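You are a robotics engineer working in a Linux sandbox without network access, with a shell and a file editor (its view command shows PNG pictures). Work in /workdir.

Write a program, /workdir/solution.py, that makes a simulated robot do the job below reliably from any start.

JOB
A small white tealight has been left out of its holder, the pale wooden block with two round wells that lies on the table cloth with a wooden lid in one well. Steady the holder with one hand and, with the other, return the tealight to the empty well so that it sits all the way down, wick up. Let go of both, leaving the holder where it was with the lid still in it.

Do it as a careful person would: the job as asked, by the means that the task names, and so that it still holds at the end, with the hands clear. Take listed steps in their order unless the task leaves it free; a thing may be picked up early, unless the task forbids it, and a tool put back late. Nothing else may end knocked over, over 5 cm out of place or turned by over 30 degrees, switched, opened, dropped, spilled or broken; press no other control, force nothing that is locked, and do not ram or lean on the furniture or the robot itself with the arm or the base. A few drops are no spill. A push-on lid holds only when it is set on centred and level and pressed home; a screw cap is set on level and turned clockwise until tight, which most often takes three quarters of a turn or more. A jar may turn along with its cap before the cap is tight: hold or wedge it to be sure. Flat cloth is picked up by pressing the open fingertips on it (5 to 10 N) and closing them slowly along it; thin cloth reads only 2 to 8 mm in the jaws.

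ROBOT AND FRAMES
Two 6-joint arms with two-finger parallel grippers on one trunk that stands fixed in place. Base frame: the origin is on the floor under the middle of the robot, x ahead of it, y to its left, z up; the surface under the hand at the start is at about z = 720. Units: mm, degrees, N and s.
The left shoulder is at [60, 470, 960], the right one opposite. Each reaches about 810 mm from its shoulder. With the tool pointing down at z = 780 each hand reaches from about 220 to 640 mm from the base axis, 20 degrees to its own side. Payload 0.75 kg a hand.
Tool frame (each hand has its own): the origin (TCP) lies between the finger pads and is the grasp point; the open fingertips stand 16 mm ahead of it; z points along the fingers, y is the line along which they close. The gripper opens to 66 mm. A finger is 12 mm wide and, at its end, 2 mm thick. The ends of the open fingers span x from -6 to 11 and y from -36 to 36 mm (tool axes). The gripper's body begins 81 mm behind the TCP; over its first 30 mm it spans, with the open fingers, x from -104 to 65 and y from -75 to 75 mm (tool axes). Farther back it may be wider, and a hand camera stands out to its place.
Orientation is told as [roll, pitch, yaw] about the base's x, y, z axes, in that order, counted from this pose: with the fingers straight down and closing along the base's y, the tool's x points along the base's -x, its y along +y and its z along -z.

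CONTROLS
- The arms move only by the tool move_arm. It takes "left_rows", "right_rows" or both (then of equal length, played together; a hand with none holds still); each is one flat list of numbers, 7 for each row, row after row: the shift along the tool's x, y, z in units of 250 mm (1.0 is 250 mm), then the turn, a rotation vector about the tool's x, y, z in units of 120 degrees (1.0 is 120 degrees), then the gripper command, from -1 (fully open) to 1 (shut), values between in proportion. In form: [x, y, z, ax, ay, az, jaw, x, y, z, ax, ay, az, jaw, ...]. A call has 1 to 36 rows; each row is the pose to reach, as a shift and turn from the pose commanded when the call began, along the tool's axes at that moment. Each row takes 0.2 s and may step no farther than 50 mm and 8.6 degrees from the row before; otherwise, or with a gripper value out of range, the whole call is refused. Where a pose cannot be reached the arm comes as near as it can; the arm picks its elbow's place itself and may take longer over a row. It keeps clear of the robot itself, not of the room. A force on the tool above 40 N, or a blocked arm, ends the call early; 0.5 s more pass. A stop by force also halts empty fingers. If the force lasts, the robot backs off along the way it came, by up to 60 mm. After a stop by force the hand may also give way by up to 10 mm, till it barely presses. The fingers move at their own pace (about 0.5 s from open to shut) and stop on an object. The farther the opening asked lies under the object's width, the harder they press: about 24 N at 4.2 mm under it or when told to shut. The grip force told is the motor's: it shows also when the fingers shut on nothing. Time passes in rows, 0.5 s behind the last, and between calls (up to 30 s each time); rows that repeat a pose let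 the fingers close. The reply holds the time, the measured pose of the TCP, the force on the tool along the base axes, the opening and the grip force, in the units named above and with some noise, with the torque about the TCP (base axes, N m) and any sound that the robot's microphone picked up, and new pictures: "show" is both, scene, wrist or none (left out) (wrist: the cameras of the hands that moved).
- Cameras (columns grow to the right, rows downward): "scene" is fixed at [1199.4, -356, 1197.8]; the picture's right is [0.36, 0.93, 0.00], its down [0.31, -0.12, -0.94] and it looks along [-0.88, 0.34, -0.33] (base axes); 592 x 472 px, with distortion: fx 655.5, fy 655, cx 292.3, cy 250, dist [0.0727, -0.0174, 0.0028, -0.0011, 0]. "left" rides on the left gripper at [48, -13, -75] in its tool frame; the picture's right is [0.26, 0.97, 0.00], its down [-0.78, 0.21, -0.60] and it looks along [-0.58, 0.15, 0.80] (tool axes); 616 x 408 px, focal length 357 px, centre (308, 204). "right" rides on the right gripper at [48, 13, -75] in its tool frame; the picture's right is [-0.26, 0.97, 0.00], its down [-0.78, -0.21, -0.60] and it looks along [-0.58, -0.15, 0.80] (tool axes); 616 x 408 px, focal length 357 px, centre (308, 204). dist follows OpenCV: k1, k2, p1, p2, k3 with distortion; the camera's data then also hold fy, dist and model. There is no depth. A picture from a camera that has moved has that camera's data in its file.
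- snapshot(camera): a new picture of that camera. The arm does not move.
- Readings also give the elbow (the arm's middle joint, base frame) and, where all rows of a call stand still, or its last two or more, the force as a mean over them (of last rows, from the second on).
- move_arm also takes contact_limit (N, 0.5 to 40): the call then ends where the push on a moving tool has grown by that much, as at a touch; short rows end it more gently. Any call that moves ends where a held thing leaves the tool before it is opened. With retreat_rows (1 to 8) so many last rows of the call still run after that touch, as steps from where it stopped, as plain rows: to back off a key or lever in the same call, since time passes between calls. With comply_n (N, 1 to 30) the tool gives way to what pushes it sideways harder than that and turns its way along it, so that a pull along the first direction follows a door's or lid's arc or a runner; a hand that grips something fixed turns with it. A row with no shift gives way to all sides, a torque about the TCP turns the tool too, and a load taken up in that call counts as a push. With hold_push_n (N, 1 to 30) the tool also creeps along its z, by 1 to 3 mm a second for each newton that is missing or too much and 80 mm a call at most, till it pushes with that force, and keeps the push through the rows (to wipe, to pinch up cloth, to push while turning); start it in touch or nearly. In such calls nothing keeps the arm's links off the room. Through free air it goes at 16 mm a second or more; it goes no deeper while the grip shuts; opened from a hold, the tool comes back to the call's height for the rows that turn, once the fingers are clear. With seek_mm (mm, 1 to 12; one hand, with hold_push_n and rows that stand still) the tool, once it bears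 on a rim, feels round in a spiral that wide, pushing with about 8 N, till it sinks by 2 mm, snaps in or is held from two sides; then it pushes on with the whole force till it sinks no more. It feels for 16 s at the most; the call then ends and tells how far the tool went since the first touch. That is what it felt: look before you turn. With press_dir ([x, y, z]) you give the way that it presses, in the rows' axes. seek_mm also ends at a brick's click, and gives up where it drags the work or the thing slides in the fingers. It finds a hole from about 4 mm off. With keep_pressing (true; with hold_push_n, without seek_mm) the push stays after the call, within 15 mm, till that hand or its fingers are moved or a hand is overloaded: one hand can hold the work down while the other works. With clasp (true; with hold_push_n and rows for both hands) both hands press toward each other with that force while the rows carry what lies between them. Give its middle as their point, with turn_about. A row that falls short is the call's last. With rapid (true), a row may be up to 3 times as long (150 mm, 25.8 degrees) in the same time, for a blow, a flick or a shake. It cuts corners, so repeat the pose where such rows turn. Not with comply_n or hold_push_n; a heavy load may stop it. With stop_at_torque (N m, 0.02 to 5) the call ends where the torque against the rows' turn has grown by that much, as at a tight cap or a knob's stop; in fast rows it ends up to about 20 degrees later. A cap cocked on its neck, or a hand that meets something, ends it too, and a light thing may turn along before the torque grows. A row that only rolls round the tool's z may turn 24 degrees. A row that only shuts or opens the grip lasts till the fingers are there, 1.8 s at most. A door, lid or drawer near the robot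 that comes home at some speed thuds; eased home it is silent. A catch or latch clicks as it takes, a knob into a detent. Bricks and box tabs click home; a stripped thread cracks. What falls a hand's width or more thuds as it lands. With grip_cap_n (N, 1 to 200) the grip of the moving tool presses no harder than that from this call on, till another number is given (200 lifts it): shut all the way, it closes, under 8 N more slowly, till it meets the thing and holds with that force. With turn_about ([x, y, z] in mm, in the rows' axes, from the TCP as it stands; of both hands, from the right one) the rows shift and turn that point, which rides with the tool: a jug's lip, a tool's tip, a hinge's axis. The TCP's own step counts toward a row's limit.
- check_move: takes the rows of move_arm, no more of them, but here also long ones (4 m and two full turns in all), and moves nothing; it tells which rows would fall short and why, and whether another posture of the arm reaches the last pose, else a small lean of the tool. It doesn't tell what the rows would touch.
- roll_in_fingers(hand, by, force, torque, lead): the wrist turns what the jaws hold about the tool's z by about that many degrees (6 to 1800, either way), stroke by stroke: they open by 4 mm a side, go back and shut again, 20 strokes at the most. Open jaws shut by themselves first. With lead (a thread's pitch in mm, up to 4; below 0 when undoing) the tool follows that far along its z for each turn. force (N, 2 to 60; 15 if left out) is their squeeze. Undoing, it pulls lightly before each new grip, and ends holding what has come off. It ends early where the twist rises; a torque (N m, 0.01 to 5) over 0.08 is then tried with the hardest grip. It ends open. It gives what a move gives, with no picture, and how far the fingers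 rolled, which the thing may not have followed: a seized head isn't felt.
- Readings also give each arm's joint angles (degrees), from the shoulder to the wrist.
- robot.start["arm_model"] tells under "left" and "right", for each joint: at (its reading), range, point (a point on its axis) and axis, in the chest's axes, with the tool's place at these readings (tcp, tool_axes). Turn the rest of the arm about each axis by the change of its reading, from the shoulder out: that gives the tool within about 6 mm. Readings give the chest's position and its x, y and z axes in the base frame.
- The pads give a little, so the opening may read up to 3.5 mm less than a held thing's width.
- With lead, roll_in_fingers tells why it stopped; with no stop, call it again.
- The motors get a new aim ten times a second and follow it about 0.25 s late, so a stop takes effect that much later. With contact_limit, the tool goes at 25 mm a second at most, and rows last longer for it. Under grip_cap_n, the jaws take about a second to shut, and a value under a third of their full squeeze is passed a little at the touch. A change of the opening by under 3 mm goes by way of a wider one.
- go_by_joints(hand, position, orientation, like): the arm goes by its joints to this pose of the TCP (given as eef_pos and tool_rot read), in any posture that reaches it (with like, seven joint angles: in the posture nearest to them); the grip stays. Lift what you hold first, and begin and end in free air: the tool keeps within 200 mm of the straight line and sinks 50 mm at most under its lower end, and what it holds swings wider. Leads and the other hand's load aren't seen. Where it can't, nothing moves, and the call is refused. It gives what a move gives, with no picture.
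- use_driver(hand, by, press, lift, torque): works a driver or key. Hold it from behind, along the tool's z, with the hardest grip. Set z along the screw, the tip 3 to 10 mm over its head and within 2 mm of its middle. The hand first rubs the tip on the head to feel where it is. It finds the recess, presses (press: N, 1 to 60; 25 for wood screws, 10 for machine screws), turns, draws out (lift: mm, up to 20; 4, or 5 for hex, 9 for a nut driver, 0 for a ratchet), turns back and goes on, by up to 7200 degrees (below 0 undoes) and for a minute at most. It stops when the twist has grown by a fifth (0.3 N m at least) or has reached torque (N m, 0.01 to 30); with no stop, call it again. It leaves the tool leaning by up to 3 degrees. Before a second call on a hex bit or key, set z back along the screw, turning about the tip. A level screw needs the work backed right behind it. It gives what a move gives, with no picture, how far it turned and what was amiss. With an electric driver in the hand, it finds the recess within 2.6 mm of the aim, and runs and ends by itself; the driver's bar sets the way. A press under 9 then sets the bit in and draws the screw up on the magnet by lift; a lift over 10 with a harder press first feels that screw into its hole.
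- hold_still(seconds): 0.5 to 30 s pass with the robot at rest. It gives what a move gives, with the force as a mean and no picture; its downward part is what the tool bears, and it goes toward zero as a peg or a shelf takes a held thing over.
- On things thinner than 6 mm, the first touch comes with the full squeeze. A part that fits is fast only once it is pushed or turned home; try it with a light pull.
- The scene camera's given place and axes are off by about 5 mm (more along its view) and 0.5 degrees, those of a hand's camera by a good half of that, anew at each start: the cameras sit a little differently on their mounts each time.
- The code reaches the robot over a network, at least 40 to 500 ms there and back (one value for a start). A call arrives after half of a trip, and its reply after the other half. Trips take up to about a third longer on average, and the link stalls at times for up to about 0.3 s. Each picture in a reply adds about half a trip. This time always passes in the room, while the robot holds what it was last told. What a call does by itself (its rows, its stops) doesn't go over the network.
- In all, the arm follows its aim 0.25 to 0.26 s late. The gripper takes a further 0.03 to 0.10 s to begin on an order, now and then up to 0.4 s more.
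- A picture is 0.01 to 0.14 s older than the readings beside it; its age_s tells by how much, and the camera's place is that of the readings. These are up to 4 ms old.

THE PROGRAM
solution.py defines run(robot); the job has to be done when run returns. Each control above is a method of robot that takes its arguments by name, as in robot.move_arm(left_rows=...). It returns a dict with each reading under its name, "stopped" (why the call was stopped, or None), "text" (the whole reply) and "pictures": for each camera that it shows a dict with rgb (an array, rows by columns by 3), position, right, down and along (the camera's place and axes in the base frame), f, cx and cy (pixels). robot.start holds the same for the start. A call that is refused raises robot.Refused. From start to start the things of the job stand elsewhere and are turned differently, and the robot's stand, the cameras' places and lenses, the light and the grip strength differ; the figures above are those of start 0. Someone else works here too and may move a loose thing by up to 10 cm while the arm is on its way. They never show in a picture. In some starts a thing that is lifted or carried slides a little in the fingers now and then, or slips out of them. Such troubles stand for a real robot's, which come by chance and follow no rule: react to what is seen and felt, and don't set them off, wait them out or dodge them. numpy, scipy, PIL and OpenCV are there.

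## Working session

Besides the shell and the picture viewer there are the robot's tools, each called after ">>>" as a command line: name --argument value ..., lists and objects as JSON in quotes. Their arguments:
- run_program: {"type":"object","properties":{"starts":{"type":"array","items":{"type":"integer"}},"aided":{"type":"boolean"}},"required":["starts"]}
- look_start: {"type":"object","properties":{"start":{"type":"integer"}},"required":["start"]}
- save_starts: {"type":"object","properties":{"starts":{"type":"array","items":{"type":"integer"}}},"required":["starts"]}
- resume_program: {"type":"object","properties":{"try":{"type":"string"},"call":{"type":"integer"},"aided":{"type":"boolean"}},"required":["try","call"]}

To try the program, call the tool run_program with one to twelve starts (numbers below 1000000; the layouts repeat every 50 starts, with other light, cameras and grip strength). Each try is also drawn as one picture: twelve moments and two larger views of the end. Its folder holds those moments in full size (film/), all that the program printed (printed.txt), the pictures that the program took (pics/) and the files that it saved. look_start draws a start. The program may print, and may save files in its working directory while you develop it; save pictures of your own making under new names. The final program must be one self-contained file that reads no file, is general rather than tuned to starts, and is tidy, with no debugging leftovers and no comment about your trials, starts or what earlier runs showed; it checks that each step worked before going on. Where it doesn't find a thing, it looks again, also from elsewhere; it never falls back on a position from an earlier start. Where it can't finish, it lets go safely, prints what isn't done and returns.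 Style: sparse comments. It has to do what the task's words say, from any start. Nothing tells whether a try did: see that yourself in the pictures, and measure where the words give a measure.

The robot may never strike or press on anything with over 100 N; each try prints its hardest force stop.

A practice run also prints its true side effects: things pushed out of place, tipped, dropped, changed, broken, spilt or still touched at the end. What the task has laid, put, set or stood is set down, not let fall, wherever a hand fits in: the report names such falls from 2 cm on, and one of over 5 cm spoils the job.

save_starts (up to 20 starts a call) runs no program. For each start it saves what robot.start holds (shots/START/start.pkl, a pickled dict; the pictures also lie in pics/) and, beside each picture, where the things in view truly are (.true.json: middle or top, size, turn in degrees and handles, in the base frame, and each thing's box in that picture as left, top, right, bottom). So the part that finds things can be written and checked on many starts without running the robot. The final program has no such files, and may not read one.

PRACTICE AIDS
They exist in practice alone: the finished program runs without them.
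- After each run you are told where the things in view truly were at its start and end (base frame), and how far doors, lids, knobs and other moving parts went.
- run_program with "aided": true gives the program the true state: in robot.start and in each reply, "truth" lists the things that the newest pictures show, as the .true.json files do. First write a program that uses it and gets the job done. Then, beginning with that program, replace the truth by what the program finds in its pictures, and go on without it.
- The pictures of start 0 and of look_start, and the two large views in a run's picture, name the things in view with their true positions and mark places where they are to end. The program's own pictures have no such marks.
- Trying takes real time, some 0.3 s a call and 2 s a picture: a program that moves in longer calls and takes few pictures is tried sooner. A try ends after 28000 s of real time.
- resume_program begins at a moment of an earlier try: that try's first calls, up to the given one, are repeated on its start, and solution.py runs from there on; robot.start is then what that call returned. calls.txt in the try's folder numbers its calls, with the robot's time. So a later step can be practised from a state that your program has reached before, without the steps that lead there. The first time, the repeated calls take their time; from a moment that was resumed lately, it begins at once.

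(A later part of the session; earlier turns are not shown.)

View /tmp/a.png

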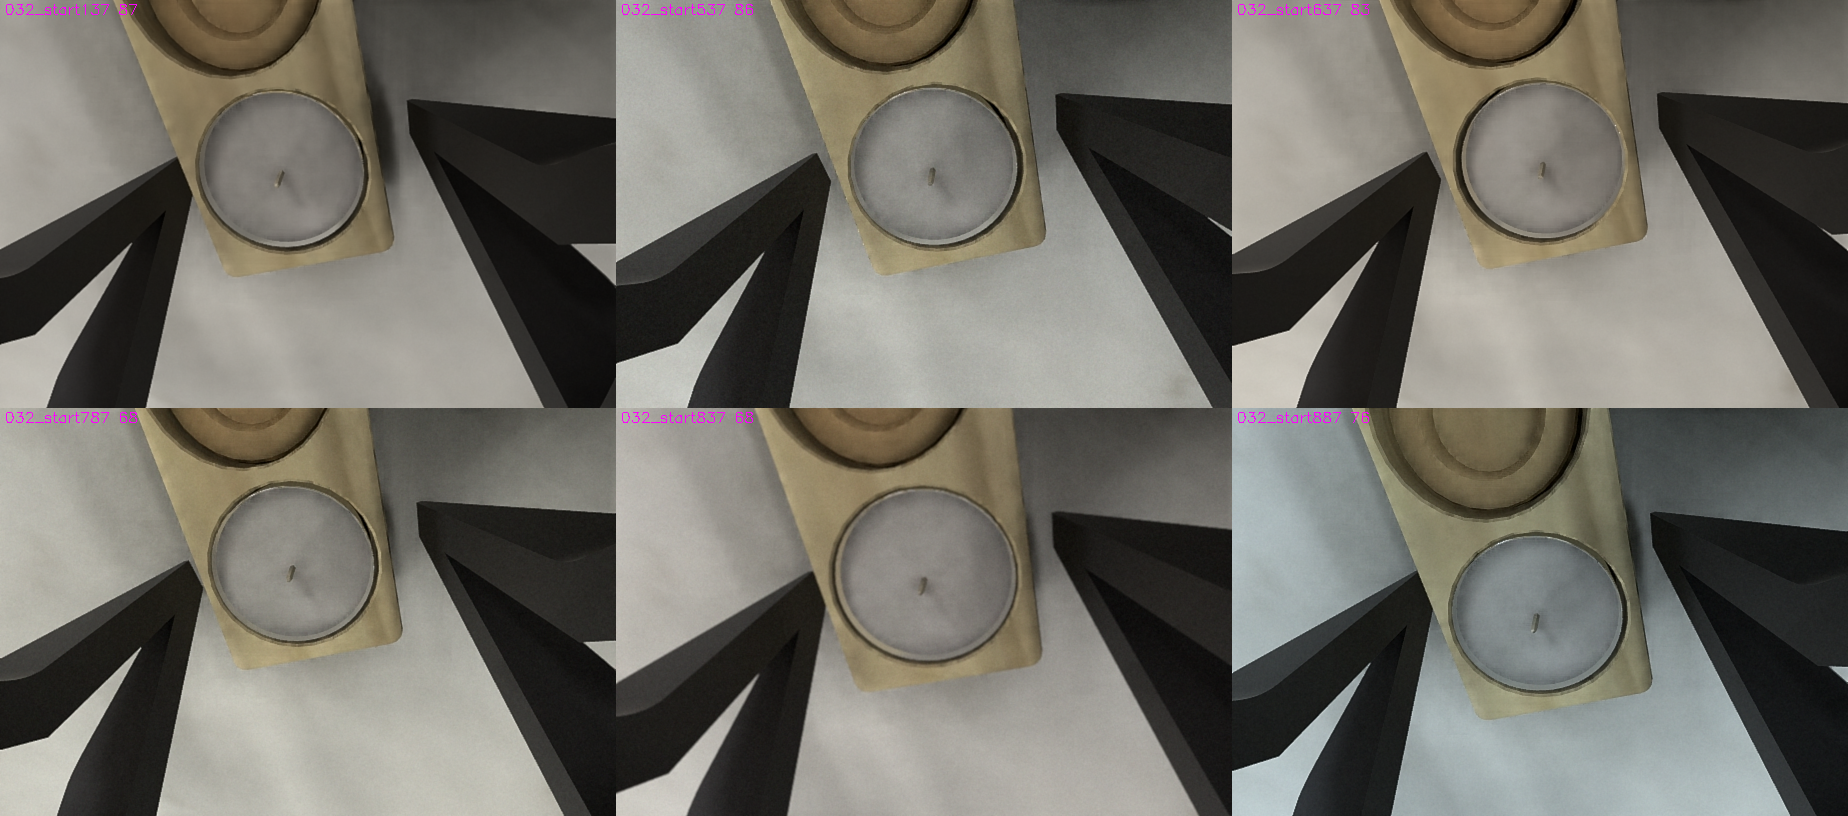

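```bash
cd /workdir && wc -l dev/see.py dev/act.py dev/wrap.py && cat dev/see.py
```

```text
  482 dev/see.py
  791 dev/act.py
   58 dev/wrap.py
 1331 total
"""Puts the tealight back into its holder's empty well while the other hand steadies the holder.

Edge models of the holder, the tealight and the fingers are fitted to the pictures. Each hand is steered by what its
own camera shows, so that the errors of its readings cancel out. A holder that only one hand can reach is moved
within reach of both and put back afterwards. Units: mm, degrees and N.
"""
import copy
import itertools
from collections import namedtuple
from functools import partial

import cv2
import numpy as np
from scipy.ndimage import gaussian_filter1d
from scipy.spatial.transform import Rotation

TABLE_Z = 720.0
BLOCK = np.array([92.0, 45.0, 33.8])
BLOCK_ROUND = 1.0
WELL_R, WELL_X, WELL_DEPTH = 20.0, 22.0, 18.0
CUP_R, CUP_H, WAX_DROP, WICK_H = 19.0, 16.0, 2.0, 5.0
EX, EY, UP = np.eye(3)
LIGHT, WARM, BLUE = 0, 1, 2
CELL = 1.5
SEARCH_X, SEARCH_Y = np.arange(140, 720, CELL), np.arange(-450, 450, CELL)

# A pose, the share of the visible edges that agree with it, and the share of the edges that are visible.
Fit = namedtuple('Fit', 'R t support seen', defaults=(0.0, 0.0))


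def unit(v):
    return v / (np.linalg.norm(v, axis=-1, keepdims=True) + 1e-12)


def turn(rotvec_deg):
    return Rotation.from_rotvec(rotvec_deg, degrees=True).as_matrix()


def turn_of(R):
    return Rotation.from_matrix(R).as_rotvec(degrees=True)


def angle_between(a, b):
    return np.degrees(np.arccos(np.clip(a @ b, -1, 1)))


def sample(image, uv):
    """Bilinear samples of a float image at points of any shape (..., 2)."""
    flat = uv.reshape(-1, 2).astype(np.float32)
    grid = np.resize(flat, (len(flat) // 1024 + 1, 1024, 2))
    out = cv2.remap(image, grid, None, cv2.INTER_LINEAR, borderMode=cv2.BORDER_REPLICATE)
    return out.reshape(-1)[:len(flat)].reshape(uv.shape[:-1])


class View:
    """A picture and its camera, with colours taken relative to the cloth."""

    def __init__(self, pic, mount=None):
        self.C = np.array(pic['position'], float)
        self.R = Rotation.from_matrix(np.array([pic['right'], pic['down'], pic['along']], float).T).as_matrix()
        if mount is not None:
            self.C, self.R = self.C + self.R @ mount[0], self.R @ mount[1]
        self.f = np.array([pic['f'], pic.get('fy') or pic['f']], float)
        self.c = np.array([pic['cx'], pic['cy']]) - 0.5
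        self.dist = pic.get('dist')
        rgb = cv2.GaussianBlur(np.asarray(pic['rgb'], np.float32), (0, 0), 0.6)
        self.size = np.array(rgb.shape[1::-1])
        rgb /= self.cloth_colour(rgb)
        self.light = rgb @ np.float32([0.3, 0.55, 0.15])
        self.warm = (rgb[..., 0] + rgb[..., 1]) / 2 - rgb[..., 2]
        self.red = rgb[..., 0] - rgb[..., 1]
        self.channels = [self.light, 1.5 * self.warm, np.ascontiguousarray(rgb[..., 2])]
        dark = (self.light < 0.36) & (cv2.blur(self.warm, (3, 3)) < 0.18 * self.light + 0.01)
        dark = cv2.morphologyEx(dark.astype(np.uint8), cv2.MORPH_OPEN, np.ones((7, 7), np.uint8))
        self.hidden = cv2.dilate(dark, np.ones((5, 5), np.uint8)).astype(np.float32)

    def cloth_colour(self, rgb):
        u, v = np.meshgrid(np.arange(2, self.size[0], 5), np.arange(2, self.size[1], 5))
        P = self.on_plane(np.stack([u, v], -1).astype(float), TABLE_Z)
        near = (abs(P[..., 0] - 480) < 230) & (abs(P[..., 1]) < 280)
        px = rgb[v, u][near] if near.sum() > 150 else rgb[v, u].reshape(-1, 3)
        return np.maximum(np.median(px[px[:, 2] >= np.percentile(px[:, 2], 65)], 0), 20)

    def depth(self, P):
        return (P - self.C) @ self.R[:, 2]

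    def project(self, P):
        q = (P - self.C) @ self.R
        xy = q[..., :2] / np.maximum(q[..., 2:], 1.0)
        if self.dist is not None:
            k1, k2, p1, p2, k3 = self.dist
            x, y = xy[..., 0], xy[..., 1]
            r2 = np.minimum(x * x + y * y, 1.5)
            xy = xy * (1 + r2 * (k1 + r2 * (k2 + r2 * k3)))[..., None] + np.stack(
                [2 * p1 * x * y + p2 * (r2 + 2 * x * x), p1 * (r2 + 2 * y * y) + 2 * p2 * x * y], -1)
        return xy * self.f + self.c

    def on_plane(self, uv, z):
        xy = (uv - self.c) / self.f
        if self.dist is not None:
            xy = xy / (1 + self.dist[0] * (xy ** 2).sum(-1, keepdims=True))
        ray = np.concatenate([xy, np.ones_like(xy[..., :1])], -1) @ self.R.T
        return self.C + ray * ((z - self.C[2]) / np.minimum(ray[..., 2:], -1e-3))

    def without(self, outline):
        """The same view with the convex hull of some points masked out."""
        other = copy.copy(self)
        other.hidden = self.hidden.copy()
        hull = cv2.convexHull(np.round(np.clip(self.project(outline), -2000, 2000)).astype(np.int32))
        cv2.fillConvexPoly(other.hidden, hull, 1)
        cv2.polylines(other.hidden, [hull], True, 1, 5)
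        return other

    def sees(self, uv):
        inside = ((uv > 2) & (uv < self.size - 3)).all(-1)
        return inside & (sample(self.hidden, uv) < 0.5)


def edge(points, along, outward, channel, sign, weight=1.0, pad=0.0):
    """Rows of a model's edge: point, tangent, outward way, channel, sign of the step, weight, rounding."""
    n = len(points)
    return np.c_[points, np.broadcast_to(along, (n, 3)), np.broadcast_to(outward, (n, 3)),
                 np.tile([channel, sign, weight, pad], (n, 1))]


def arc(centre, radius, angles, channel, sign, weight=1.0):
    out = np.c_[np.cos(angles), np.sin(angles), np.zeros(len(angles))]
    return edge(centre + radius * out, np.cross(UP, out), out, channel, sign, weight)


def holder_edges(eye):
    """Origin in the middle of the top face, x along the block."""
    angles = np.linspace(0, 2 * np.pi, 48, endpoint=False)
    parts = [arc(s * WELL_X * EX, WELL_R, angles, LIGHT, 1) for s in (-1, 1) if unit(eye)[2] > 0.15]
    middle, half = -UP * BLOCK[2] / 2, BLOCK / 2 - BLOCK_ROUND
    axes = np.eye(3)
    for k in range(3):
        i, j = (k + 1) % 3, (k + 2) % 3
        for si in (-1, 1):
            for sj in (-1, 1):
                rel = eye - middle
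                if (si * rel[i] > half[i]) == (sj * rel[j] > half[j]):
                    continue
                at = middle + si * half[i] * axes[i] + sj * half[j] * axes[j]
                steps = np.linspace(-1, 1, round(BLOCK[k] / 4))[:, None] * (half[k] - 2.5)
                weight = 0.4 if at[2] < -BLOCK[2] + 2 else 0.7
                parts.append(edge(at + steps * axes[k], axes[k], si * axes[i] + sj * axes[j],
                                  WARM, -1, weight, BLOCK_ROUND))
    return np.vstack(parts)


def place_edges(view, E, R, t):
    P = E[:, :3] @ R.T + t
    uv = view.project(P)
    along = view.project(P + 0.5 * E[:, 3:6] @ R.T) - uv
    out = view.project(P + 0.5 * E[:, 6:9] @ R.T) - uv
    normal = unit(np.c_[-along[:, 1], along[:, 0]])
    normal *= np.where((normal * out).sum(1) < 0, -1, 1)[:, None]
    pad = E[:, 12] * view.f[0] / np.maximum(view.depth(P), 1)
    return P, uv + pad[:, None] * normal, normal


def match_edges(view, E, uv, normal, reach):
    """Offset along each normal to the nearest strong step of the right sign, and its strength."""
    steps = np.arange(-reach - 2, reach + 2.01, 0.5)
    side = np.c_[-normal[:, 1], normal[:, 0]]
    grid = (uv[:, None, None] + steps[None, :, None, None] * normal[:, None, None]
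            + np.array([-1.2, 0, 1.2])[None, None, :, None] * side[:, None, None])
    profile = np.choose(E[:, 9, None].astype(int), [sample(image, grid).mean(2) for image in view.channels])
    slope = np.zeros_like(profile)
    slope[:, 2:-2] = (profile[:, 4:] + profile[:, 3:-1] - profile[:, 1:-3] - profile[:, :-4]) / 3
    slope = np.where(E[:, 10, None] == 0, gaussian_filter1d(abs(slope), 2.0, axis=1), slope * E[:, 10, None])
    slope[sample(view.hidden, grid[:, :, 1]) > 0.5] = 0
    peak = np.zeros_like(slope, bool)
    peak[:, 3:-3] = (slope[:, 3:-3] >= slope[:, 2:-4]) & (slope[:, 3:-3] > slope[:, 4:-2])
    merit = np.where(peak, np.sqrt(np.maximum(slope, 0)) * np.exp(-0.5 * (steps / (reach + 1)) ** 2), 0)
    best = np.clip(merit.argmax(1), 1, len(steps) - 2)
    rows = np.arange(len(best))
    a, b, c = slope[rows, best - 1], slope[rows, best], slope[rows, best + 1]
    offset = steps[best] + 0.5 * np.clip(0.5 * (a - c) / np.minimum(a - 2 * b + c, -1e-6), -1, 1)
    return offset, np.where(merit.max(1) > 0, b, 0)


def slide_edges(view, E, uv, normal, reach):
    """The shift in the picture at which the model's edges meet most steps."""
    blur = max(1.0, reach / 14)
    k = np.arange(-reach, reach + 0.1, blur)
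    shifts = np.stack(np.meshgrid(k, k), -1).reshape(-1, 2)
    total = np.zeros(len(shifts))
    for channel, image in enumerate(view.channels):
        use = E[:, 9] == channel
        if use.any():
            image = cv2.GaussianBlur(image, (0, 0), blur)
            at, n = uv[use] + shifts[:, None], normal[use] * blur
            step = (sample(image, at + n) - sample(image, at - n)) * view.sees(at)
            step = np.where(E[use, 10] == 0, abs(step) / 2, step * E[use, 10])
            total += np.tanh(step / 0.08) @ E[use, 11]
    return shifts[np.argmax(total - 0.1 * total.max() * (shifts ** 2).sum(1) / reach ** 2)]


def fit_model(view, model, R, t, stiff, slide=0, reaches=(6, 4, 3, 2, 2)):
    """Fits a pose to the picture's edges; stiff is the 6 x 6 weight that holds it to the guess."""
    R0, t0 = R, t
    if slide:
        E = model(R.T @ (view.C - t))
        P, uv, normal = place_edges(view, E, R, t)
        t = t + view.R[:, :2] @ (slide_edges(view, E, uv, normal, slide) / view.f) * view.depth(t)
    for reach in reaches:
        E = model(R.T @ (view.C - t))
        P, uv, normal = place_edges(view, E, R, t)
        visible = view.sees(uv)
        offset, strength = match_edges(view, E, uv, normal, reach)
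        weight = E[:, 11] * visible * np.clip((strength - 0.006) / 0.025, 0, 1)
        J = np.stack([((view.project(P + 0.1 * a) - view.project(P)) * normal).sum(1) * 10 for a in np.eye(3)], 1)
        J = np.c_[J, np.radians(np.cross(P - t, J))]
        drift = np.r_[t - t0, turn_of(R @ R0.T)]
        step = np.zeros(6)
        for scale in np.array([1.0, 0.6, 0.4, 0.3]) * reach:
            w = weight / (1 + ((offset - J @ step) / scale) ** 2) ** 2
            A = J.T @ (J * w[:, None]) + stiff
            step = np.linalg.solve(A, J.T @ (w * offset) - stiff @ drift)
        R, t = turn(step[3:]) @ R, t + step[:3]
    agree = (abs(offset - J @ step) < 1.0) * weight
    return Fit(R, t, agree.sum() / max((E[:, 11] * visible).sum(), 1), visible.mean())


def best_of(fits):
    return max(fits, key=lambda fit: fit.support)


def stiffness(shift, tilt, spin):
    shift = np.broadcast_to(shift, 3)
    return np.diag(1 / np.array([*shift, tilt, tilt, spin], float) ** 2)


def finger_edges(eye):
    """The outline of the open fingers' ends in the tool frame."""
    parts = []
    for s in (-1, 1):
        back, front = np.array([-0.95, 32.7 * s, 15.75]), np.array([8.4, 32.9 * s, 16.25])
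        k = np.linspace(2, 38, 12)[:, None]
        way = np.array([-0.36, 0.1 * s, -1])
        parts.append(edge(back + k * way, way, -EX, LIGHT, 1))
        parts.append(edge(np.linspace(back, front, 10)[1:-1], EX, UP, LIGHT, 1, 1.5))
        way = np.array([0.21, 0.4 * s, -1])
        parts.append(edge(front + [0, 1.55 * s, 0] + 0.9 * k * way, way, EX, LIGHT, 1))
    return np.vstack(parts)


def fit_mount(pic, p, R):
    """The hand camera's place and axes in the tool frame, from where it sees the open fingers."""
    view = View(pic)
    view.hidden[:] = 0
    view.channels[LIGHT] = np.log(view.light + 0.08) / 2
    fits = []
    for nearer in (0, -5, 5):
        t = p + nearer * view.R[:, 2]
        fits.append(fit_model(view, finger_edges, R, t, stiffness(4, 0.4, 0.4), slide=36, reaches=(8, 6, 4, 3, 2, 2)))
    fit = best_of(fits)
    back = R @ fit.R.T
    return view.R.T @ (p + back @ (view.C - fit.t) - view.C), view.R.T @ back @ view.R, fit.support


def cup_edges(eye):
    """Origin in the middle of the tealight's rim, z along the wick."""
    facing = np.arctan2(eye[1], eye[0])
    graze = np.arccos(min(CUP_R / max(np.hypot(*eye[:2]), 1e-6), 1))
    close = np.linalg.norm(eye) < 135
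    near = facing + np.linspace(-1, 1, 26) * max(graze - 0.1, 0.05)
    far = facing + np.pi + np.linspace(-1, 1, 30) * (np.pi - graze - 0.15)
    back = facing + np.pi + np.linspace(-1, 1, 24) * (np.pi - graze - 0.55)
    parts = [arc(0, CUP_R, far, LIGHT, 0 if close else 1),
             arc(-WAX_DROP * UP, CUP_R - 0.3, back, LIGHT, 0 if close else -1, 0.6 if close else 1)]
    if graze > 0.4:
        parts.append(arc(0, CUP_R - 0.3, near, LIGHT, 0) if close else arc(0, CUP_R, near, LIGHT, -1, 0.6))
        parts.append(arc(-CUP_H * UP, CUP_R, near, BLUE, 0 if close else -1, 0.7))
        for a in (facing - graze, facing + graze):
            out = np.array([np.cos(a), np.sin(a), 0])
            wall = CUP_R * out - np.linspace(5, CUP_H - 1.5, 5)[:, None] * UP
            parts.append(edge(wall, UP, out, BLUE, 0 if close else -1, 0.5))
    return np.vstack(parts)


def cup_outline(fit):
    ring = arc(0, CUP_R, np.linspace(0, 2 * np.pi, 32), LIGHT, 0)[:, :3]
    return np.vstack([ring, ring - CUP_H * UP]) @ fit.R.T + fit.t


def wick_contrast(view, fit):
    """How much darker than the wax the wick is, and how far from white the wax is."""
    g = np.mgrid[-14:14.1:1, -14:14.1:1].reshape(2, -1).T
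    g = g[np.hypot(*g.T) < 14]
    wax = view.project(np.c_[g, np.full(len(g), -WAX_DROP)] @ fit.R.T + fit.t)
    wax = wax[view.sees(wax)]
    if len(wax) < 100:
        return 0.0, 1.0
    level = np.median(sample(view.light, wax))
    stem = view.project(fit.t + (np.linspace(1.5, WICK_H - 1, 4) - WAX_DROP)[:, None] * fit.R[:, 2])
    scale = view.f[0] / view.depth(fit.t)
    shifts = np.mgrid[-2.5:2.6:0.25, -2.5:2.6:0.25].reshape(2, -1).T * scale
    at = stem + shifts[:, None]
    wick = np.where(view.sees(at), sample(view.light, at), level).mean(1).min()
    tint = np.hypot(np.median(sample(view.warm, wax)), np.median(sample(view.red, wax)))
    return 1 - wick / level, max(tint / level, 0.7 - level)


def top_view(view, image, z):
    x, y = np.meshgrid(SEARCH_X, SEARCH_Y, indexing='ij')
    P = np.stack([x, y, np.full_like(x, z)], -1)
    uv = view.project(P)
    return sample(image, uv), view.sees(uv) & (view.depth(P) > 40)


def map_at(image, points):
    return sample(image, (points[:, 1::-1] - [SEARCH_Y[0], SEARCH_X[0]]) / CELL)


def free_cloth(view):
    """A map of how far the bare cloth is seen to extend round each point."""
    detail = cv2.blur(abs(view.light - cv2.GaussianBlur(view.light, (0, 0), 3)), (3, 3))
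    tint = cv2.blur(np.hypot(view.warm, view.red), (5, 5))
    bare, valid = top_view(view, np.float32((view.light > 0.55) & (tint < 0.13) & (detail < 0.05)), TABLE_Z)
    return CELL * cv2.distanceTransform(np.uint8(valid & (bare > 0.5)), cv2.DIST_L2, 5)


def ring_peaks(response, z, count):
    peaks = np.argwhere((response == cv2.dilate(response, np.ones((13, 13), np.uint8))) & (response > 0))
    peaks = peaks[np.argsort(-response[tuple(peaks.T)])][:count]
    return [np.array([SEARCH_X[i], SEARCH_Y[j], z]) for i, j in peaks]


def ring_kernel(radius, width):
    x, y = np.meshgrid(*[np.arange(-18, 19) * CELL] * 2, indexing='ij')
    r = np.hypot(x, y) + 1e-6
    ring = np.exp(-0.5 * ((r - radius) / width) ** 2)
    return (ring / ring.sum()).astype(np.float32), (x / r).astype(np.float32), (y / r).astype(np.float32)


def loose(view):
    """How freely a thing on the table may seem to lie in this camera."""
    return stiffness((40, 40, 3), 0.7, 20) if view.dist is not None else stiffness((40, 40, 15), 4, 20)


def search_holder(view):
    z = TABLE_Z + BLOCK[2]
    light, valid = top_view(view, view.light, z)
    warm, _ = top_view(view, view.warm, z)
    gx, gy = np.gradient(cv2.GaussianBlur(light, (0, 0), 1))
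    norm = valid * (warm > 0.06) / (np.hypot(gx, gy) + 0.02)
    ring, cx, cy = ring_kernel(WELL_R, 2.0)
    wells = cv2.filter2D(gx * norm, -1, ring * cx) + cv2.filter2D(gy * norm, -1, ring * cy)
    fits = []
    for well in ring_peaks(wells, z, 4):
        angles = np.radians(np.arange(0, 360, 5))
        ways = np.c_[np.cos(angles), np.sin(angles), 0 * angles]
        k = np.argmax(map_at(wells, well + 2 * WELL_X * ways))
        fit = fit_model(view, holder_edges, turn(np.degrees(angles[k]) * UP), well + WELL_X * ways[k], loose(view),
                        reaches=(9, 7, 5, 4, 3, 2, 2))
        if fit.support > 0.65 and fit.support * fit.seen > 0.52:
            fits.append(fit)
    return max(fits, key=lambda fit: fit.support * fit.seen, default=None)


def follow_holder(view, guess):
    for lower in (0, 4, -4, 8):
        fit = fit_model(view, holder_edges, guess.R, guess.t - lower * UP, stiffness(5, 1, 1), slide=20)
        if fit.support > 0.45:
            return fit
    return None


def misplacement(holder, origin):
    shift, spin = np.linalg.norm((holder.t - origin.t)[:2]), angle_between(holder.R[:, 0], origin.R[:, 0])
    return f'it is {shift:.0f} mm and {spin:.0f} degrees off' if shift > 15 or spin > 12 else None


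def empty_side(view, fit):
    """Positive where the well at +x is the empty one: its far wall stays dark all the way down."""
    eye = fit.R.T @ (view.C - fit.t)
    levels = []
    for s in (1, -1):
        g = np.mgrid[-17:17.1:1, -17:17.1:1].reshape(2, -1).T
        g = g[np.hypot(*g.T) < 17]
        lid = np.c_[g + [s * WELL_X, 0], np.full(len(g), -8.0)]
        mouth = lid + (eye - lid) * (8 / (eye[2] + 8))
        uv = view.project(lid[np.hypot(mouth[:, 0] - s * WELL_X, mouth[:, 1]) < WELL_R - 2] @ fit.R.T + fit.t)
        uv = uv[view.sees(uv)] if len(uv) else uv
        if len(uv) < 40:
            return 0.0
        levels.append(np.mean(sample(view.light + 2 * view.red, uv)))
    return levels[1] - levels[0]


def cup_quality(view, fit):
    wick, tint = wick_contrast(view, fit)
    need = min(0.07 * view.f[0] / view.depth(fit.t), 0.2)
    return fit.support * min(wick / need, 1) * (tint < 0.13) * (fit.seen > 0.6)


def search_cup(view, ground=TABLE_Z):
    z = ground + CUP_H
    light, valid = top_view(view, view.light, z - 1)
    colour, _ = top_view(view, cv2.blur(np.hypot(view.warm, view.red), (3, 3)), z - 1)
    valid = cv2.erode((valid & (colour < 0.12) & (cv2.blur(light, (5, 5)) > 0.5)).astype(np.uint8), np.ones((3, 3)))
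    detail = cv2.GaussianBlur(light, (0, 0), 0.6) - cv2.GaussianBlur(light, (0, 0), 1.6)
    detail = np.tanh((detail / 0.03) ** 2) * valid
    response = cv2.filter2D(detail, -1, ring_kernel(CUP_R - 0.5, 1.8)[0] - 0.7 * ring_kernel(12, 1.5)[0]
                            + 0.15 * ring_kernel(0, 2.5)[0])
    best, quality = None, 0.5
    for t in ring_peaks(response, z, 6):
        scale = view.f[0] / view.depth(t)
        fit = fit_model(view, cup_edges, np.eye(3), t, loose(view), slide=max(5, 5 * scale), reaches=(5, 4, 3, 2, 2))
        if cup_quality(view, fit) > quality:
            best, quality = fit, cup_quality(view, fit)
    return best


def holder_distance(fit, points):
    """Distance of points from the block; below zero inside it."""
    beyond = abs((points - fit.t) @ fit.R + BLOCK[2] / 2 * UP) - BLOCK / 2
    return np.linalg.norm(np.maximum(beyond, 0), axis=-1) + np.minimum(beyond.max(-1), 0)


def well_of(holder):
    return holder.t + WELL_X * holder.R[:, 0]


def sunk_cup_edges(eye):
    far = np.arctan2(eye[1], eye[0]) + np.pi + np.linspace(-2, 2, 40)
    return arc(0, CUP_R, far, BLUE, -1)


def is_bare(view, holder):
    """Whether the holder's top shows as wood all round the wells."""
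    g = np.mgrid[-44:44.1:1, -20.5:20.6:1].reshape(2, -1).T
    g = g[np.hypot(abs(g[:, 0]) - WELL_X, g[:, 1]) > WELL_R + 1.2]
    uv = view.project(np.c_[g, np.zeros(len(g))] @ holder.R.T + holder.t)
    pale = sample(view.warm, uv) < 0.1 * sample(view.light, uv)
    return (pale & view.sees(uv)).mean() < 0.015


def is_seated(view, holder):
    """Whether a tealight stands wick up on the floor of the well."""
    up = holder.R[:, 2]
    seat = well_of(holder) - (WELL_DEPTH - CUP_H) * up
    fit = fit_model(view, sunk_cup_edges, holder.R, seat, stiffness((1, 1, 6), 2, 20), reaches=(10, 7, 5, 3, 2, 2))
    return bool(is_bare(view, holder) and cup_quality(view, fit) > 0.5 and (fit.t - seat) @ up < 2.5)


def tin_edges(eye):
    """The tealight's outline in any pose and against any ground; origin in its middle."""
    facing = np.arctan2(eye[1], eye[0])
    graze = np.arccos(min(CUP_R / max(np.hypot(*eye[:2]), 1e-6), 1))
    angles = np.linspace(-np.pi, np.pi, 48, endpoint=False)
    parts = []
    for s in (-1, 1):
        shown = angles if s * eye[2] > CUP_H / 2 else angles[abs(angles) < graze]
        parts.append(arc(s * CUP_H / 2 * UP, CUP_R, facing + shown, BLUE, 0))
        out = np.array([np.cos(facing + s * graze), np.sin(facing + s * graze), 0])
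        if graze > 0.4:
            parts.append(edge(CUP_R * out + np.linspace(-6, 6, 6)[:, None] * UP, UP, out, BLUE, 0))
    return np.vstack(parts)


def search_cocked(view, holder):
    """A tealight that is caught aslant in the well's mouth; origin in its middle."""
    up = holder.R[:, 2]
    blue = cv2.GaussianBlur(view.channels[BLUE], (0, 0), 2)
    guesses = []
    for tilt, way, height in itertools.product(range(10, 71, 10), np.radians(range(0, 360, 15)), (2.5, -2)):
        R, t = holder.R @ turn(tilt * np.array([np.cos(way), np.sin(way), 0])), well_of(holder) + height * up

        def model(eye, R=R, t=t):
            E = tin_edges(eye)
            return E[(E[:, :3] @ R.T + t - holder.t) @ up > 0.5]

        _, uv, normal = place_edges(view, model(R.T @ (view.C - t)), R, t)
        step = abs(sample(blue, uv + 2.5 * normal) - sample(blue, uv - 2.5 * normal))
        guesses.append(((np.tanh(step / 0.1) * view.sees(uv)).sum() / (len(uv) + 20), model, R, t))
    guesses.sort(key=lambda guess: -guess[0])
    fit = best_of(fit_model(view, *guess[1:], stiffness(1.5, 6, 6), reaches=(7, 5, 3, 2, 2)) for guess in guesses[:10])
    return fit if fit.support > 0.45 else None
```

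```bash
cd /workdir && sed -n 1,420p dev/act.py
```

```text
DOWN = np.diag([-1.0, 1.0, -1.0])
JOINTS = [0, 1, 3, 4, 5, 6]
PLAY = np.array([0.13, 1.25, 0.35, 0.12, 0.22, 0.08])  # half of each joint's friction dead band, degrees
REST = np.array([0, 0.2, 0, 0, 0, 0])  # aims within the dead band, bearing down a little
OPEN, SQUEEZE = 66.0, 22.0
MOST_TRIES = 16
HAND_LENGTH, MOST_ROLL = 200.0, 120.0
# Shoulder to wrist: the more an arm is stretched, the more its joints' friction reads as a collision.
EASY_REACH, LONG_REACH, FULL_REACH = 547.0, 572.0, 595.0
TIP = np.array([8.4, 0, 16.25])  # the fingertips' lower corner in the tool frame
EYE = np.array([48.0, 0, -75])
LOW_CARRY, HIGH_CARRY, SURVEY_HEIGHT = 16.0, 30.0, 250.0  # the high carry clears a tealight
CUP_GRIP = np.array([-3.0, 0, -8.5])
LEAST_TILT, MOST_TILT = 31.0, 45.0  # any steeper, and the hands meet; any flatter, and the well is hard to see
# The tealight's foot on its way to the well (outward, sideways, up): slanted, so that no joint turns back.
GLIDE = ((-8, 4, 16), (-5, 2.2, 10), (-2.6, 0.8, 5.5), (-1, 0, 2))

# A direct grip also serves for the well; any other only for moving the tealight to a handier place.
Grip = namedtuple('Grip', 'cost arm direct tilt swing opening')


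def lean(tilt):
    """Tool axes with the fingers tilted from straight down toward +x, closing level."""
    return turn(-tilt * EY) @ DOWN


# A hold on the holder, in its frame: the fingertips' place, the tool's axes and the way back to the first look.
Hold = namedtuple('Hold', 'point axes back')
STEADY = Hold(np.array([-27.0, 0, -20]), lean(54), np.array([-80.0, 0, 70]))
CARRY = [Hold(R @ [15, 0, -20], R @ lean(-15), R @ [-20, 0, 100]) for R in (np.eye(3), turn(180 * UP))]


def hold_pose(hold, holder):
    R = holder.R @ hold.axes
    return holder.t + holder.R @ hold.point - R @ TIP, R, holder.R


def spare_spot(holder):
    """Where the tealight may be stood for a new grip."""
    return holder.t + 65 * holder.R[:, 0] - 80 * EX


def room_around(cloth, holder):
    """The bare cloth left round the holder, the steadying hand and the spare spot."""
    points = np.vstack([holder.t + np.arange(25, -176, -25)[:, None] * holder.R[:, 0], spare_spot(holder)])
    return (map_at(cloth, points) - np.r_[np.full(len(points) - 1, 33.0), CUP_R]).min()


def eased(length, least):
    """Shares of a way of so many full steps; they shrink toward its end, lest the arm overshoot."""
    left, shares = length, []
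    while left > least:
        left -= np.clip(left / 2, least, 1)
        shares.append(1 - left / length)
    return shares + [1.0]


def room_to_trunk(p, R):
    """How far the gripper stays from the trunk's beam, which is set back above the table."""
    return p[0] - 72 * R[0, 2] - np.interp(p[2], (745, 810), (258, 236))


def hand_outline(opening):
    k = np.arange(0, 61, 4.0)[:, None]
    fingers = [[x, s * (opening / 2 + y), TIP[2]] + k * [dx, s * dy, -1]
               for s in (-1, 1) for x, dx in ((-1, -0.36), (TIP[0], 0.21)) for y, dy in ((0, 0.1), (1.6, 0.4))]
    body = np.linspace([65, -75, -81], [65, 75, -81], 11)
    camera = np.linspace([62, -34, -64], [62, 34, -64], 5)
    return np.vstack(fingers), np.vstack([body, camera])


class Arm:
    """One arm: its readings, kinematics and the slack that friction leaves in its joints."""

    def __init__(self, name, start):
        self.name = name
        model, chest = start['arm_model'][name], np.array(start['chest position'], float)
        self.zero = np.array(model['at'])[JOINTS]
        self.points = np.array(model['point'])[JOINTS] + chest
        self.axes = unit(np.array(model['axis'])[JOINTS])
        self.tcp = np.array(model['tcp']) + chest
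        self.tool = Rotation.from_matrix(np.array(model['tool_axes']).T).as_matrix()
        self.shoulder = self.points[1]
        self.slack = np.zeros(6)
        self.opening = OPEN
        self.mount = None
        self.q = self.zero
        self.read(start)
        self.side = np.sign(self.shoulder[1])
        self.home = np.array([self.p[0], self.side * max(self.side * self.p[1], 120), self.p[2]]), self.R

    def read(self, reply, moved=False):
        self.p = np.array(reply[self.name + '_eef_pos'], float)
        self.R = Rotation.from_euler('xyz', reply[self.name + '_tool_rot'], degrees=True).as_matrix() @ DOWN
        q = np.array(reply[self.name + '_joint angles'], float)[JOINTS]
        if not moved:
            self.slack = np.clip(self.slack - (q - self.q), -PLAY, PLAY)
        self.q = q
        self.width = reply[self.name + '_gripper_width']

    def kinematics(self, q):
        """The tool's place and axes at these joint angles, and their Jacobian."""
        R, t, axes, points = np.eye(3), np.zeros(3), [], []
        for axis, point, angle in zip(self.axes, self.points, q - self.zero):
            axes.append(R @ axis)
            points.append(R @ point + t)
            step = turn(axis * angle)
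            t, R = t + R @ (point - step @ point), R @ step
        p = R @ self.tcp + t
        return p, R @ self.tool, np.vstack([np.radians(np.cross(axes, p - np.array(points))).T, np.transpose(axes)])

    def jacobian(self, q):
        return self.kinematics(q)[2]

    def posture(self, goal, goal_axes):
        """Joint angles for a pose; of the wrist's two ways to it, one that keeps the forearm off its stops."""
        q, hold = self.q, np.diag([0, 0, 0, 2e-4, 0, 0])
        for _ in range(40):
            p, R, J = self.kinematics(q)
            miss = np.r_[goal - p, turn_of(goal_axes @ R.T)]
            dq = np.linalg.solve(J.T @ J + hold + 1e-3 * np.eye(6), J.T @ miss + hold @ (self.q - q))
            q = q + dq / max(abs(dq).max() / 15, 1)
            if abs(dq).max() < 0.01:
                break
        if abs(q[3]) > MOST_ROLL:
            q = q + [0, 0, 0, 180, -2 * q[4], 180]
        return (q + 180) % 360 - 180

    def outward(self, point):
        return unit((point - self.shoulder) * [1, 1, 0])

    def aim(self, point, axis, axis_in_tool, swing=0.0):
        """Tool axes that lay an axis of the tool along a given one, the fingers pointing away from the shoulder."""
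        way = turn(swing * UP) @ self.outward(point)
        along, up = axis @ way, axis[2]
        tilt = np.arccos(np.clip(-axis_in_tool[2] / np.hypot(along, up), -1, 1)) - np.arctan2(along, up)
        fingers = np.sin(tilt) * way - np.cos(tilt) * UP
        return Rotation.align_vectors([axis, fingers], [axis_in_tool, UP])[0].as_matrix()

    def stretch(self, p, R):
        return np.linalg.norm(p - HAND_LENGTH * R[:, 2] - self.shoulder)

    def strain(self, p, R):
        """By how much a pose lies beyond easy reach or too near the trunk."""
        return max(self.stretch(p, R) - EASY_REACH, -room_to_trunk(p, R), 0)

    def lookout(self, point, back, up):
        """A pose behind and above a point from which the hand's camera sees it."""
        poses = []
        for swing in self.side * np.array([0, -20, -40, -60]):
            p = point - back * turn(swing * UP) @ self.outward(point) + up * UP
            poses += [(p, self.aim(point, UP, lean(tilt)[2], swing)) for tilt in np.arange(LEAST_TILT, 56, 2)]
        return min(poses, key=lambda pose: self.strain(*pose))

    def overlook(self, x, y, yaw):
        """A high pose on the arm's own side from which the hand's camera looks steeply down and inward."""
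        return np.array([x, self.side * y, TABLE_Z + SURVEY_HEIGHT]), turn(-self.side * yaw * UP) @ lean(-15)

    def path_to(self, goal, goal_axes, step):
        """Steps on a straight line, the wrist's joints turning evenly: place, axes, Jacobian and joint rates."""
        q, (p0, R0, J) = self.q, self.kinematics(self.q)
        excess = max(self.stretch(goal, goal_axes) - FULL_REACH, 0)
        shift = goal - self.p - excess * unit(goal - HAND_LENGTH * goal_axes[:, 2] - self.shoulder)
        spin = goal_axes @ self.R.T
        twist = (self.posture(p0 + shift, spin @ R0) - q)[3:]
        length = max(np.linalg.norm(shift) / step, np.linalg.norm(turn_of(spin)) / 5.5, abs(twist).max() / 15)
        done = 0.0
        for share in eased(length, min(2 / step, 1)):
            before, q = q, np.r_[q[:3], self.q[3:] + share * twist]
            for _ in range(4):
                p, R, J = self.kinematics(q)
                q[:3] += np.clip(np.linalg.lstsq(J[:3, :3], p0 + share * shift - p, rcond=1e-3)[0], -15, 15)
            yield self.p + share * shift, R @ R0.T @ self.R, J, (q - before) / (share - done)
            done = share

    def rows_to(self, goal, goal_axes, step):
        """Rows for that path; each joint's aim leads it by its dead band."""
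        def commanded(p, R, J):
            lead = J @ self.slack
            return p + lead[:3], turn(lead[3:]) @ R

        here = self.p, self.R, self.jacobian(self.q)
        (p0, R0), poses = commanded(*here), []
        for p, R, J, rates in self.path_to(goal, goal_axes, step):
            levers = np.maximum(np.linalg.norm(J[:3], axis=0), 1.2)
            play = PLAY * [1, min(levers[1] / 11, 1.15), 1, 1, 1, 1]
            self.slack = np.where(abs(rates) * levers > 0.35, np.sign(rates) * play, self.slack)
            if not poses:
                poses.append(commanded(*here))
            poses.append(commanded(p, R, J))
        rows = [np.zeros(6)]
        for p, R in poses:
            row = np.r_[R0.T @ (p - p0), turn_of(R0.T @ R)]
            gap = row - rows[-1]
            parts = int(max(np.linalg.norm(gap[:3]) / 48, np.linalg.norm(gap[3:]) / 8.2)) + 1
            rows += list(np.linspace(rows[-1], row, parts + 1)[1:])
        return rows[1:]

    def rows_to_rest(self):
        """Takes the lead off the joints, which would otherwise creep on."""
        change = self.jacobian(self.q) @ (REST - self.slack)
        self.slack = REST.copy()
        return [np.r_[change[:3] @ self.R, change[3:] @ self.R]] * 3

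    def encode(self, rows):
        jaw = np.clip(1 - 2 * self.opening / OPEN, -1, 1)
        return [float(v) for row in rows for v in (*(row[:3] / 250), *(row[3:] / 120), jaw)]


class Setback(Exception):
    """A step did not work out; the job goes on from what is then seen."""


class Job:
    def __init__(self, robot):
        self.robot, self.pictures = robot, dict(robot.start['pictures'])
        self.arms = [Arm(name, robot.start) for name in ('left', 'right')]
        self.picker, self.steadier = self.arms
        self.axis = None  # from the lid's well toward the empty one
        self.holder = self.cup = None  # where each was last seen
        self.holder_by = {}  # each hand sees the holder a little elsewhere
        self.holder_origin = None  # as the picker first saw it
        self.own_place = None  # of a holder that had to be moved, as the moving hand saw it
        self.holder_lost, self.steadying = True, False
        self.lifter = self.landing_z = None  # the hand that carries the holder, and its height when that stands
        self.parting_view = None  # of the holder, as that hand let go
        self.carrier = self.in_hand = None
        self.table_z = TABLE_Z  # as the carrier reads it
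        self.failed_grips = []  # since the last one that held

    # Moving and looking

    def send(self, arm, rows, look=False, **options):
        if look:
            options['show'] = 'wrist'
        try:
            reply = self.robot.move_arm(**{arm.name + '_rows': arm.encode(rows)}, **options)
        except self.robot.Refused as refusal:
            raise Setback(f'a move of the {arm.name} hand was refused: {refusal}') from refusal
        for each in self.arms:
            each.read(reply, each is arm)
        self.pictures.update(reply['pictures'])
        if reply['stopped']:
            arm.slack[:] = 0
            if 'left the tool' in reply['stopped'] and arm is self.carrier:
                self.lose_cup()
            raise Setback(f'the {arm.name} hand was stopped: {reply["stopped"]}')
        return 'out of reach' not in reply['text']

    def go(self, arm, p, R, step=25.0, look=False):
        for _ in range(4):
            rows = arm.rows_to(p, R, step)
            if self.send(arm, (rows + rows[-1:])[:36], look) and len(rows) <= 36:
                break
            step = min(1.5 * step, 40)
        if np.linalg.norm(arm.p - p) > 45:
            raise Setback(f'the {arm.name} hand does not get where it is sent')

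    def rise(self, arm, by, step=10.0):
        """Straight up; a hand that was pressing spends the first of its way on easing off."""
        goal = arm.p + by * UP
        for _ in range(3):
            self.go(arm, goal, arm.R, step)
            if arm.p[2] > goal[2] - 8:
                break

    def go_home(self, arm):
        if np.linalg.norm(arm.p - arm.home[0]) > 30:
            self.go(arm, *arm.home, step=35)

    def set_jaws(self, arm, opening, look=False):
        arm.opening = opening
        self.send(arm, arm.rows_to_rest(), look, grip_cap_n=SQUEEZE)

    def release(self, arm, opening):
        for _ in range(3):
            self.set_jaws(arm, opening)
            if arm.width > opening - 4:
                return
        raise Setback(f'the {arm.name} fingers do not open')

    def view(self, arm):
        return View(self.pictures[arm.name], arm.mount)

    def fresh_view(self, camera, mount=None):
        self.pictures.update(self.robot.snapshot(camera=camera)['pictures'])
        return View(self.pictures[camera], mount)

    def calibrate(self):
        for arm in self.arms:
            for _ in range(3):
                shift, rotation, support = fit_mount(self.pictures[arm.name], arm.p, arm.R)
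                if support > 0.8:
                    arm.mount = shift, rotation
                    break
                self.go(arm, arm.p - 40 * UP, arm.R, look=True)

    def views_around(self):
        """The scene as it is, then with the hands out of the way, then from either hand at several places."""
        yield self.fresh_view('scene')
        self.let_go_of_holder()
        for arm in self.arms:
            self.go_home(arm)
        yield self.fresh_view('scene')
        for arm in self.arms:
            self.go(arm, *arm.overlook(235, 350, 40), look=True)
            yield self.view(arm)
            self.go_home(arm)
        for arm in self.arms:
            for x, y in ((330, 130), (500, 130), (470, -20), (320, -40)):
                self.go(arm, *arm.lookout(np.array([x, arm.side * y, TABLE_Z]), 90, 150), look=True)
                yield self.view(arm)
            self.go_home(arm)

    def find(self, search, name):
        for view in self.views_around():
            fit = search(view)
            if fit:
                return fit
        raise Setback(f'the {name} is nowhere to be seen')

    def sight(self, arm, point, search):
        for back, up in ((70, 75), (125, 115)):
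            self.go(arm, *arm.lookout(point, back, up), look=True)
            fit = search(self.view(arm))
            if fit:
                return fit
        return None

    def close_in(self, arm, fit, grip_pose, follow, offsets, tolerance, name):
        """Brings the open hand to its grip in steps, with a look after each."""
        offsets = offsets + [(0, 0, 0)] * 6
        for offset in offsets:
            p, R, frame = grip_pose(fit)
            self.go(arm, p + frame @ offset, R, step=12, look=True)
            if offset is not offsets[0] and np.linalg.norm(arm.p - p - frame @ offset) > 9:
                raise Setback(f'something hinders the hand on its way to the {name}')
            before, fit = fit, follow(self.view(arm), fit)
            if fit is None or np.linalg.norm(fit.t - before.t) > (20 if offset is offsets[0] else 7):
                raise Setback(f'the {name} is no longer where it was')
            p, R, frame = grip_pose(fit)
            if not any(offset) and (abs((arm.p - p) @ frame) < tolerance).all():
                return fit
        raise Setback(f'the hand does not get round the {name}')

    # The holder

    def search_holder(self, view):
        """The holder with its x toward the empty well."""
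        fit = search_holder(view)
        if fit is None:
            return None
        side = empty_side(view, fit) if self.axis is None else self.axis @ fit.R[:, 0]
        if abs(side) < 0.08:
            return None
        return fit if side > 0 else fit._replace(R=fit.R @ turn(180 * UP))

    def locate_holder(self):
        if not self.holder_lost:
            return
        self.holder = self.find(self.search_holder, 'holder')
        self.holder_lost, self.holder_by = False, {}
        self.cup = self.cup or search_cup(View(self.pictures['scene']))
        if self.axis is None:
            self.axis = self.holder.R[:, 0]
            self.steadier, self.picker = sorted(self.arms, key=lambda arm: arm.shoulder @ self.axis)

    def grip_holder(self, arm, hold):
        arm.opening, self.holder_lost = OPEN, True
        p, R, frame = hold_pose(hold, self.holder)
        self.go(arm, p + frame @ hold.back, R, look=True)
        fit = self.search_holder(self.view(arm))
        if fit is None or np.linalg.norm(fit.t - self.holder.t) > 55:
            raise Setback('the holder is not where it was seen')
        fit = self.close_in(arm, fit, partial(hold_pose, hold), follow_holder, [0.53 * hold.back, 0.2 * hold.back],
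                            (5, 3, 4), 'holder')
        self.set_jaws(arm, 0)
        if abs(arm.width - BLOCK[1]) > 4:
            raise Setback('the fingers missed the holder')
        return fit

    def steady_holder(self):
        self.holder = self.holder_by[self.steadier] = self.grip_holder(self.steadier, STEADY)
        self.axis, self.holder_lost, self.steadying = self.holder.R[:, 0], False, True

    def let_go_of_holder(self):
        arm = self.steadier
        if self.steadying:
            self.steadying = False
            self.release(arm, OPEN)
            self.go(arm, arm.p - 25 * self.axis + 45 * UP, arm.R, step=10)
            self.go(arm, arm.p - 70 * self.axis + 70 * UP, arm.R)

    def inspect_holder(self):
        """Looks into the well from close by."""
        arm = self.picker
        arm.opening = OPEN
        for known in (self.holder_by.get(arm), None):
            fit = known or self.sight(arm, well_of(self.holder), self.search_holder)
            if fit:
                self.go(arm, *arm.lookout(well_of(fit), 31, 46), look=True)
                view = self.view(arm)
                fit = best_of(fit_model(view, holder_edges, fit.R, fit.t, stiffness(5, 2, 2), slide)
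                              for slide in (0, 30))
                if fit.support > 0.45:
                    self.holder_by[arm], self.holder_origin = fit, self.holder_origin or fit
                    return view, fit
        self.holder_lost = not self.steadying
        raise Setback('the well cannot be made out')

    # A holder that only one hand reaches

    def work_strain(self, holder):
        over_well = Fit(holder.R, well_of(holder) + CUP_H * UP)
        return max(self.steadier.strain(*hold_pose(STEADY, holder)[:2]),
                   self.picker.strain(*self.cup_grip(self.picker, over_well, MOST_TILT, 0)[:2]))

    def carry_plan(self, goal):
```

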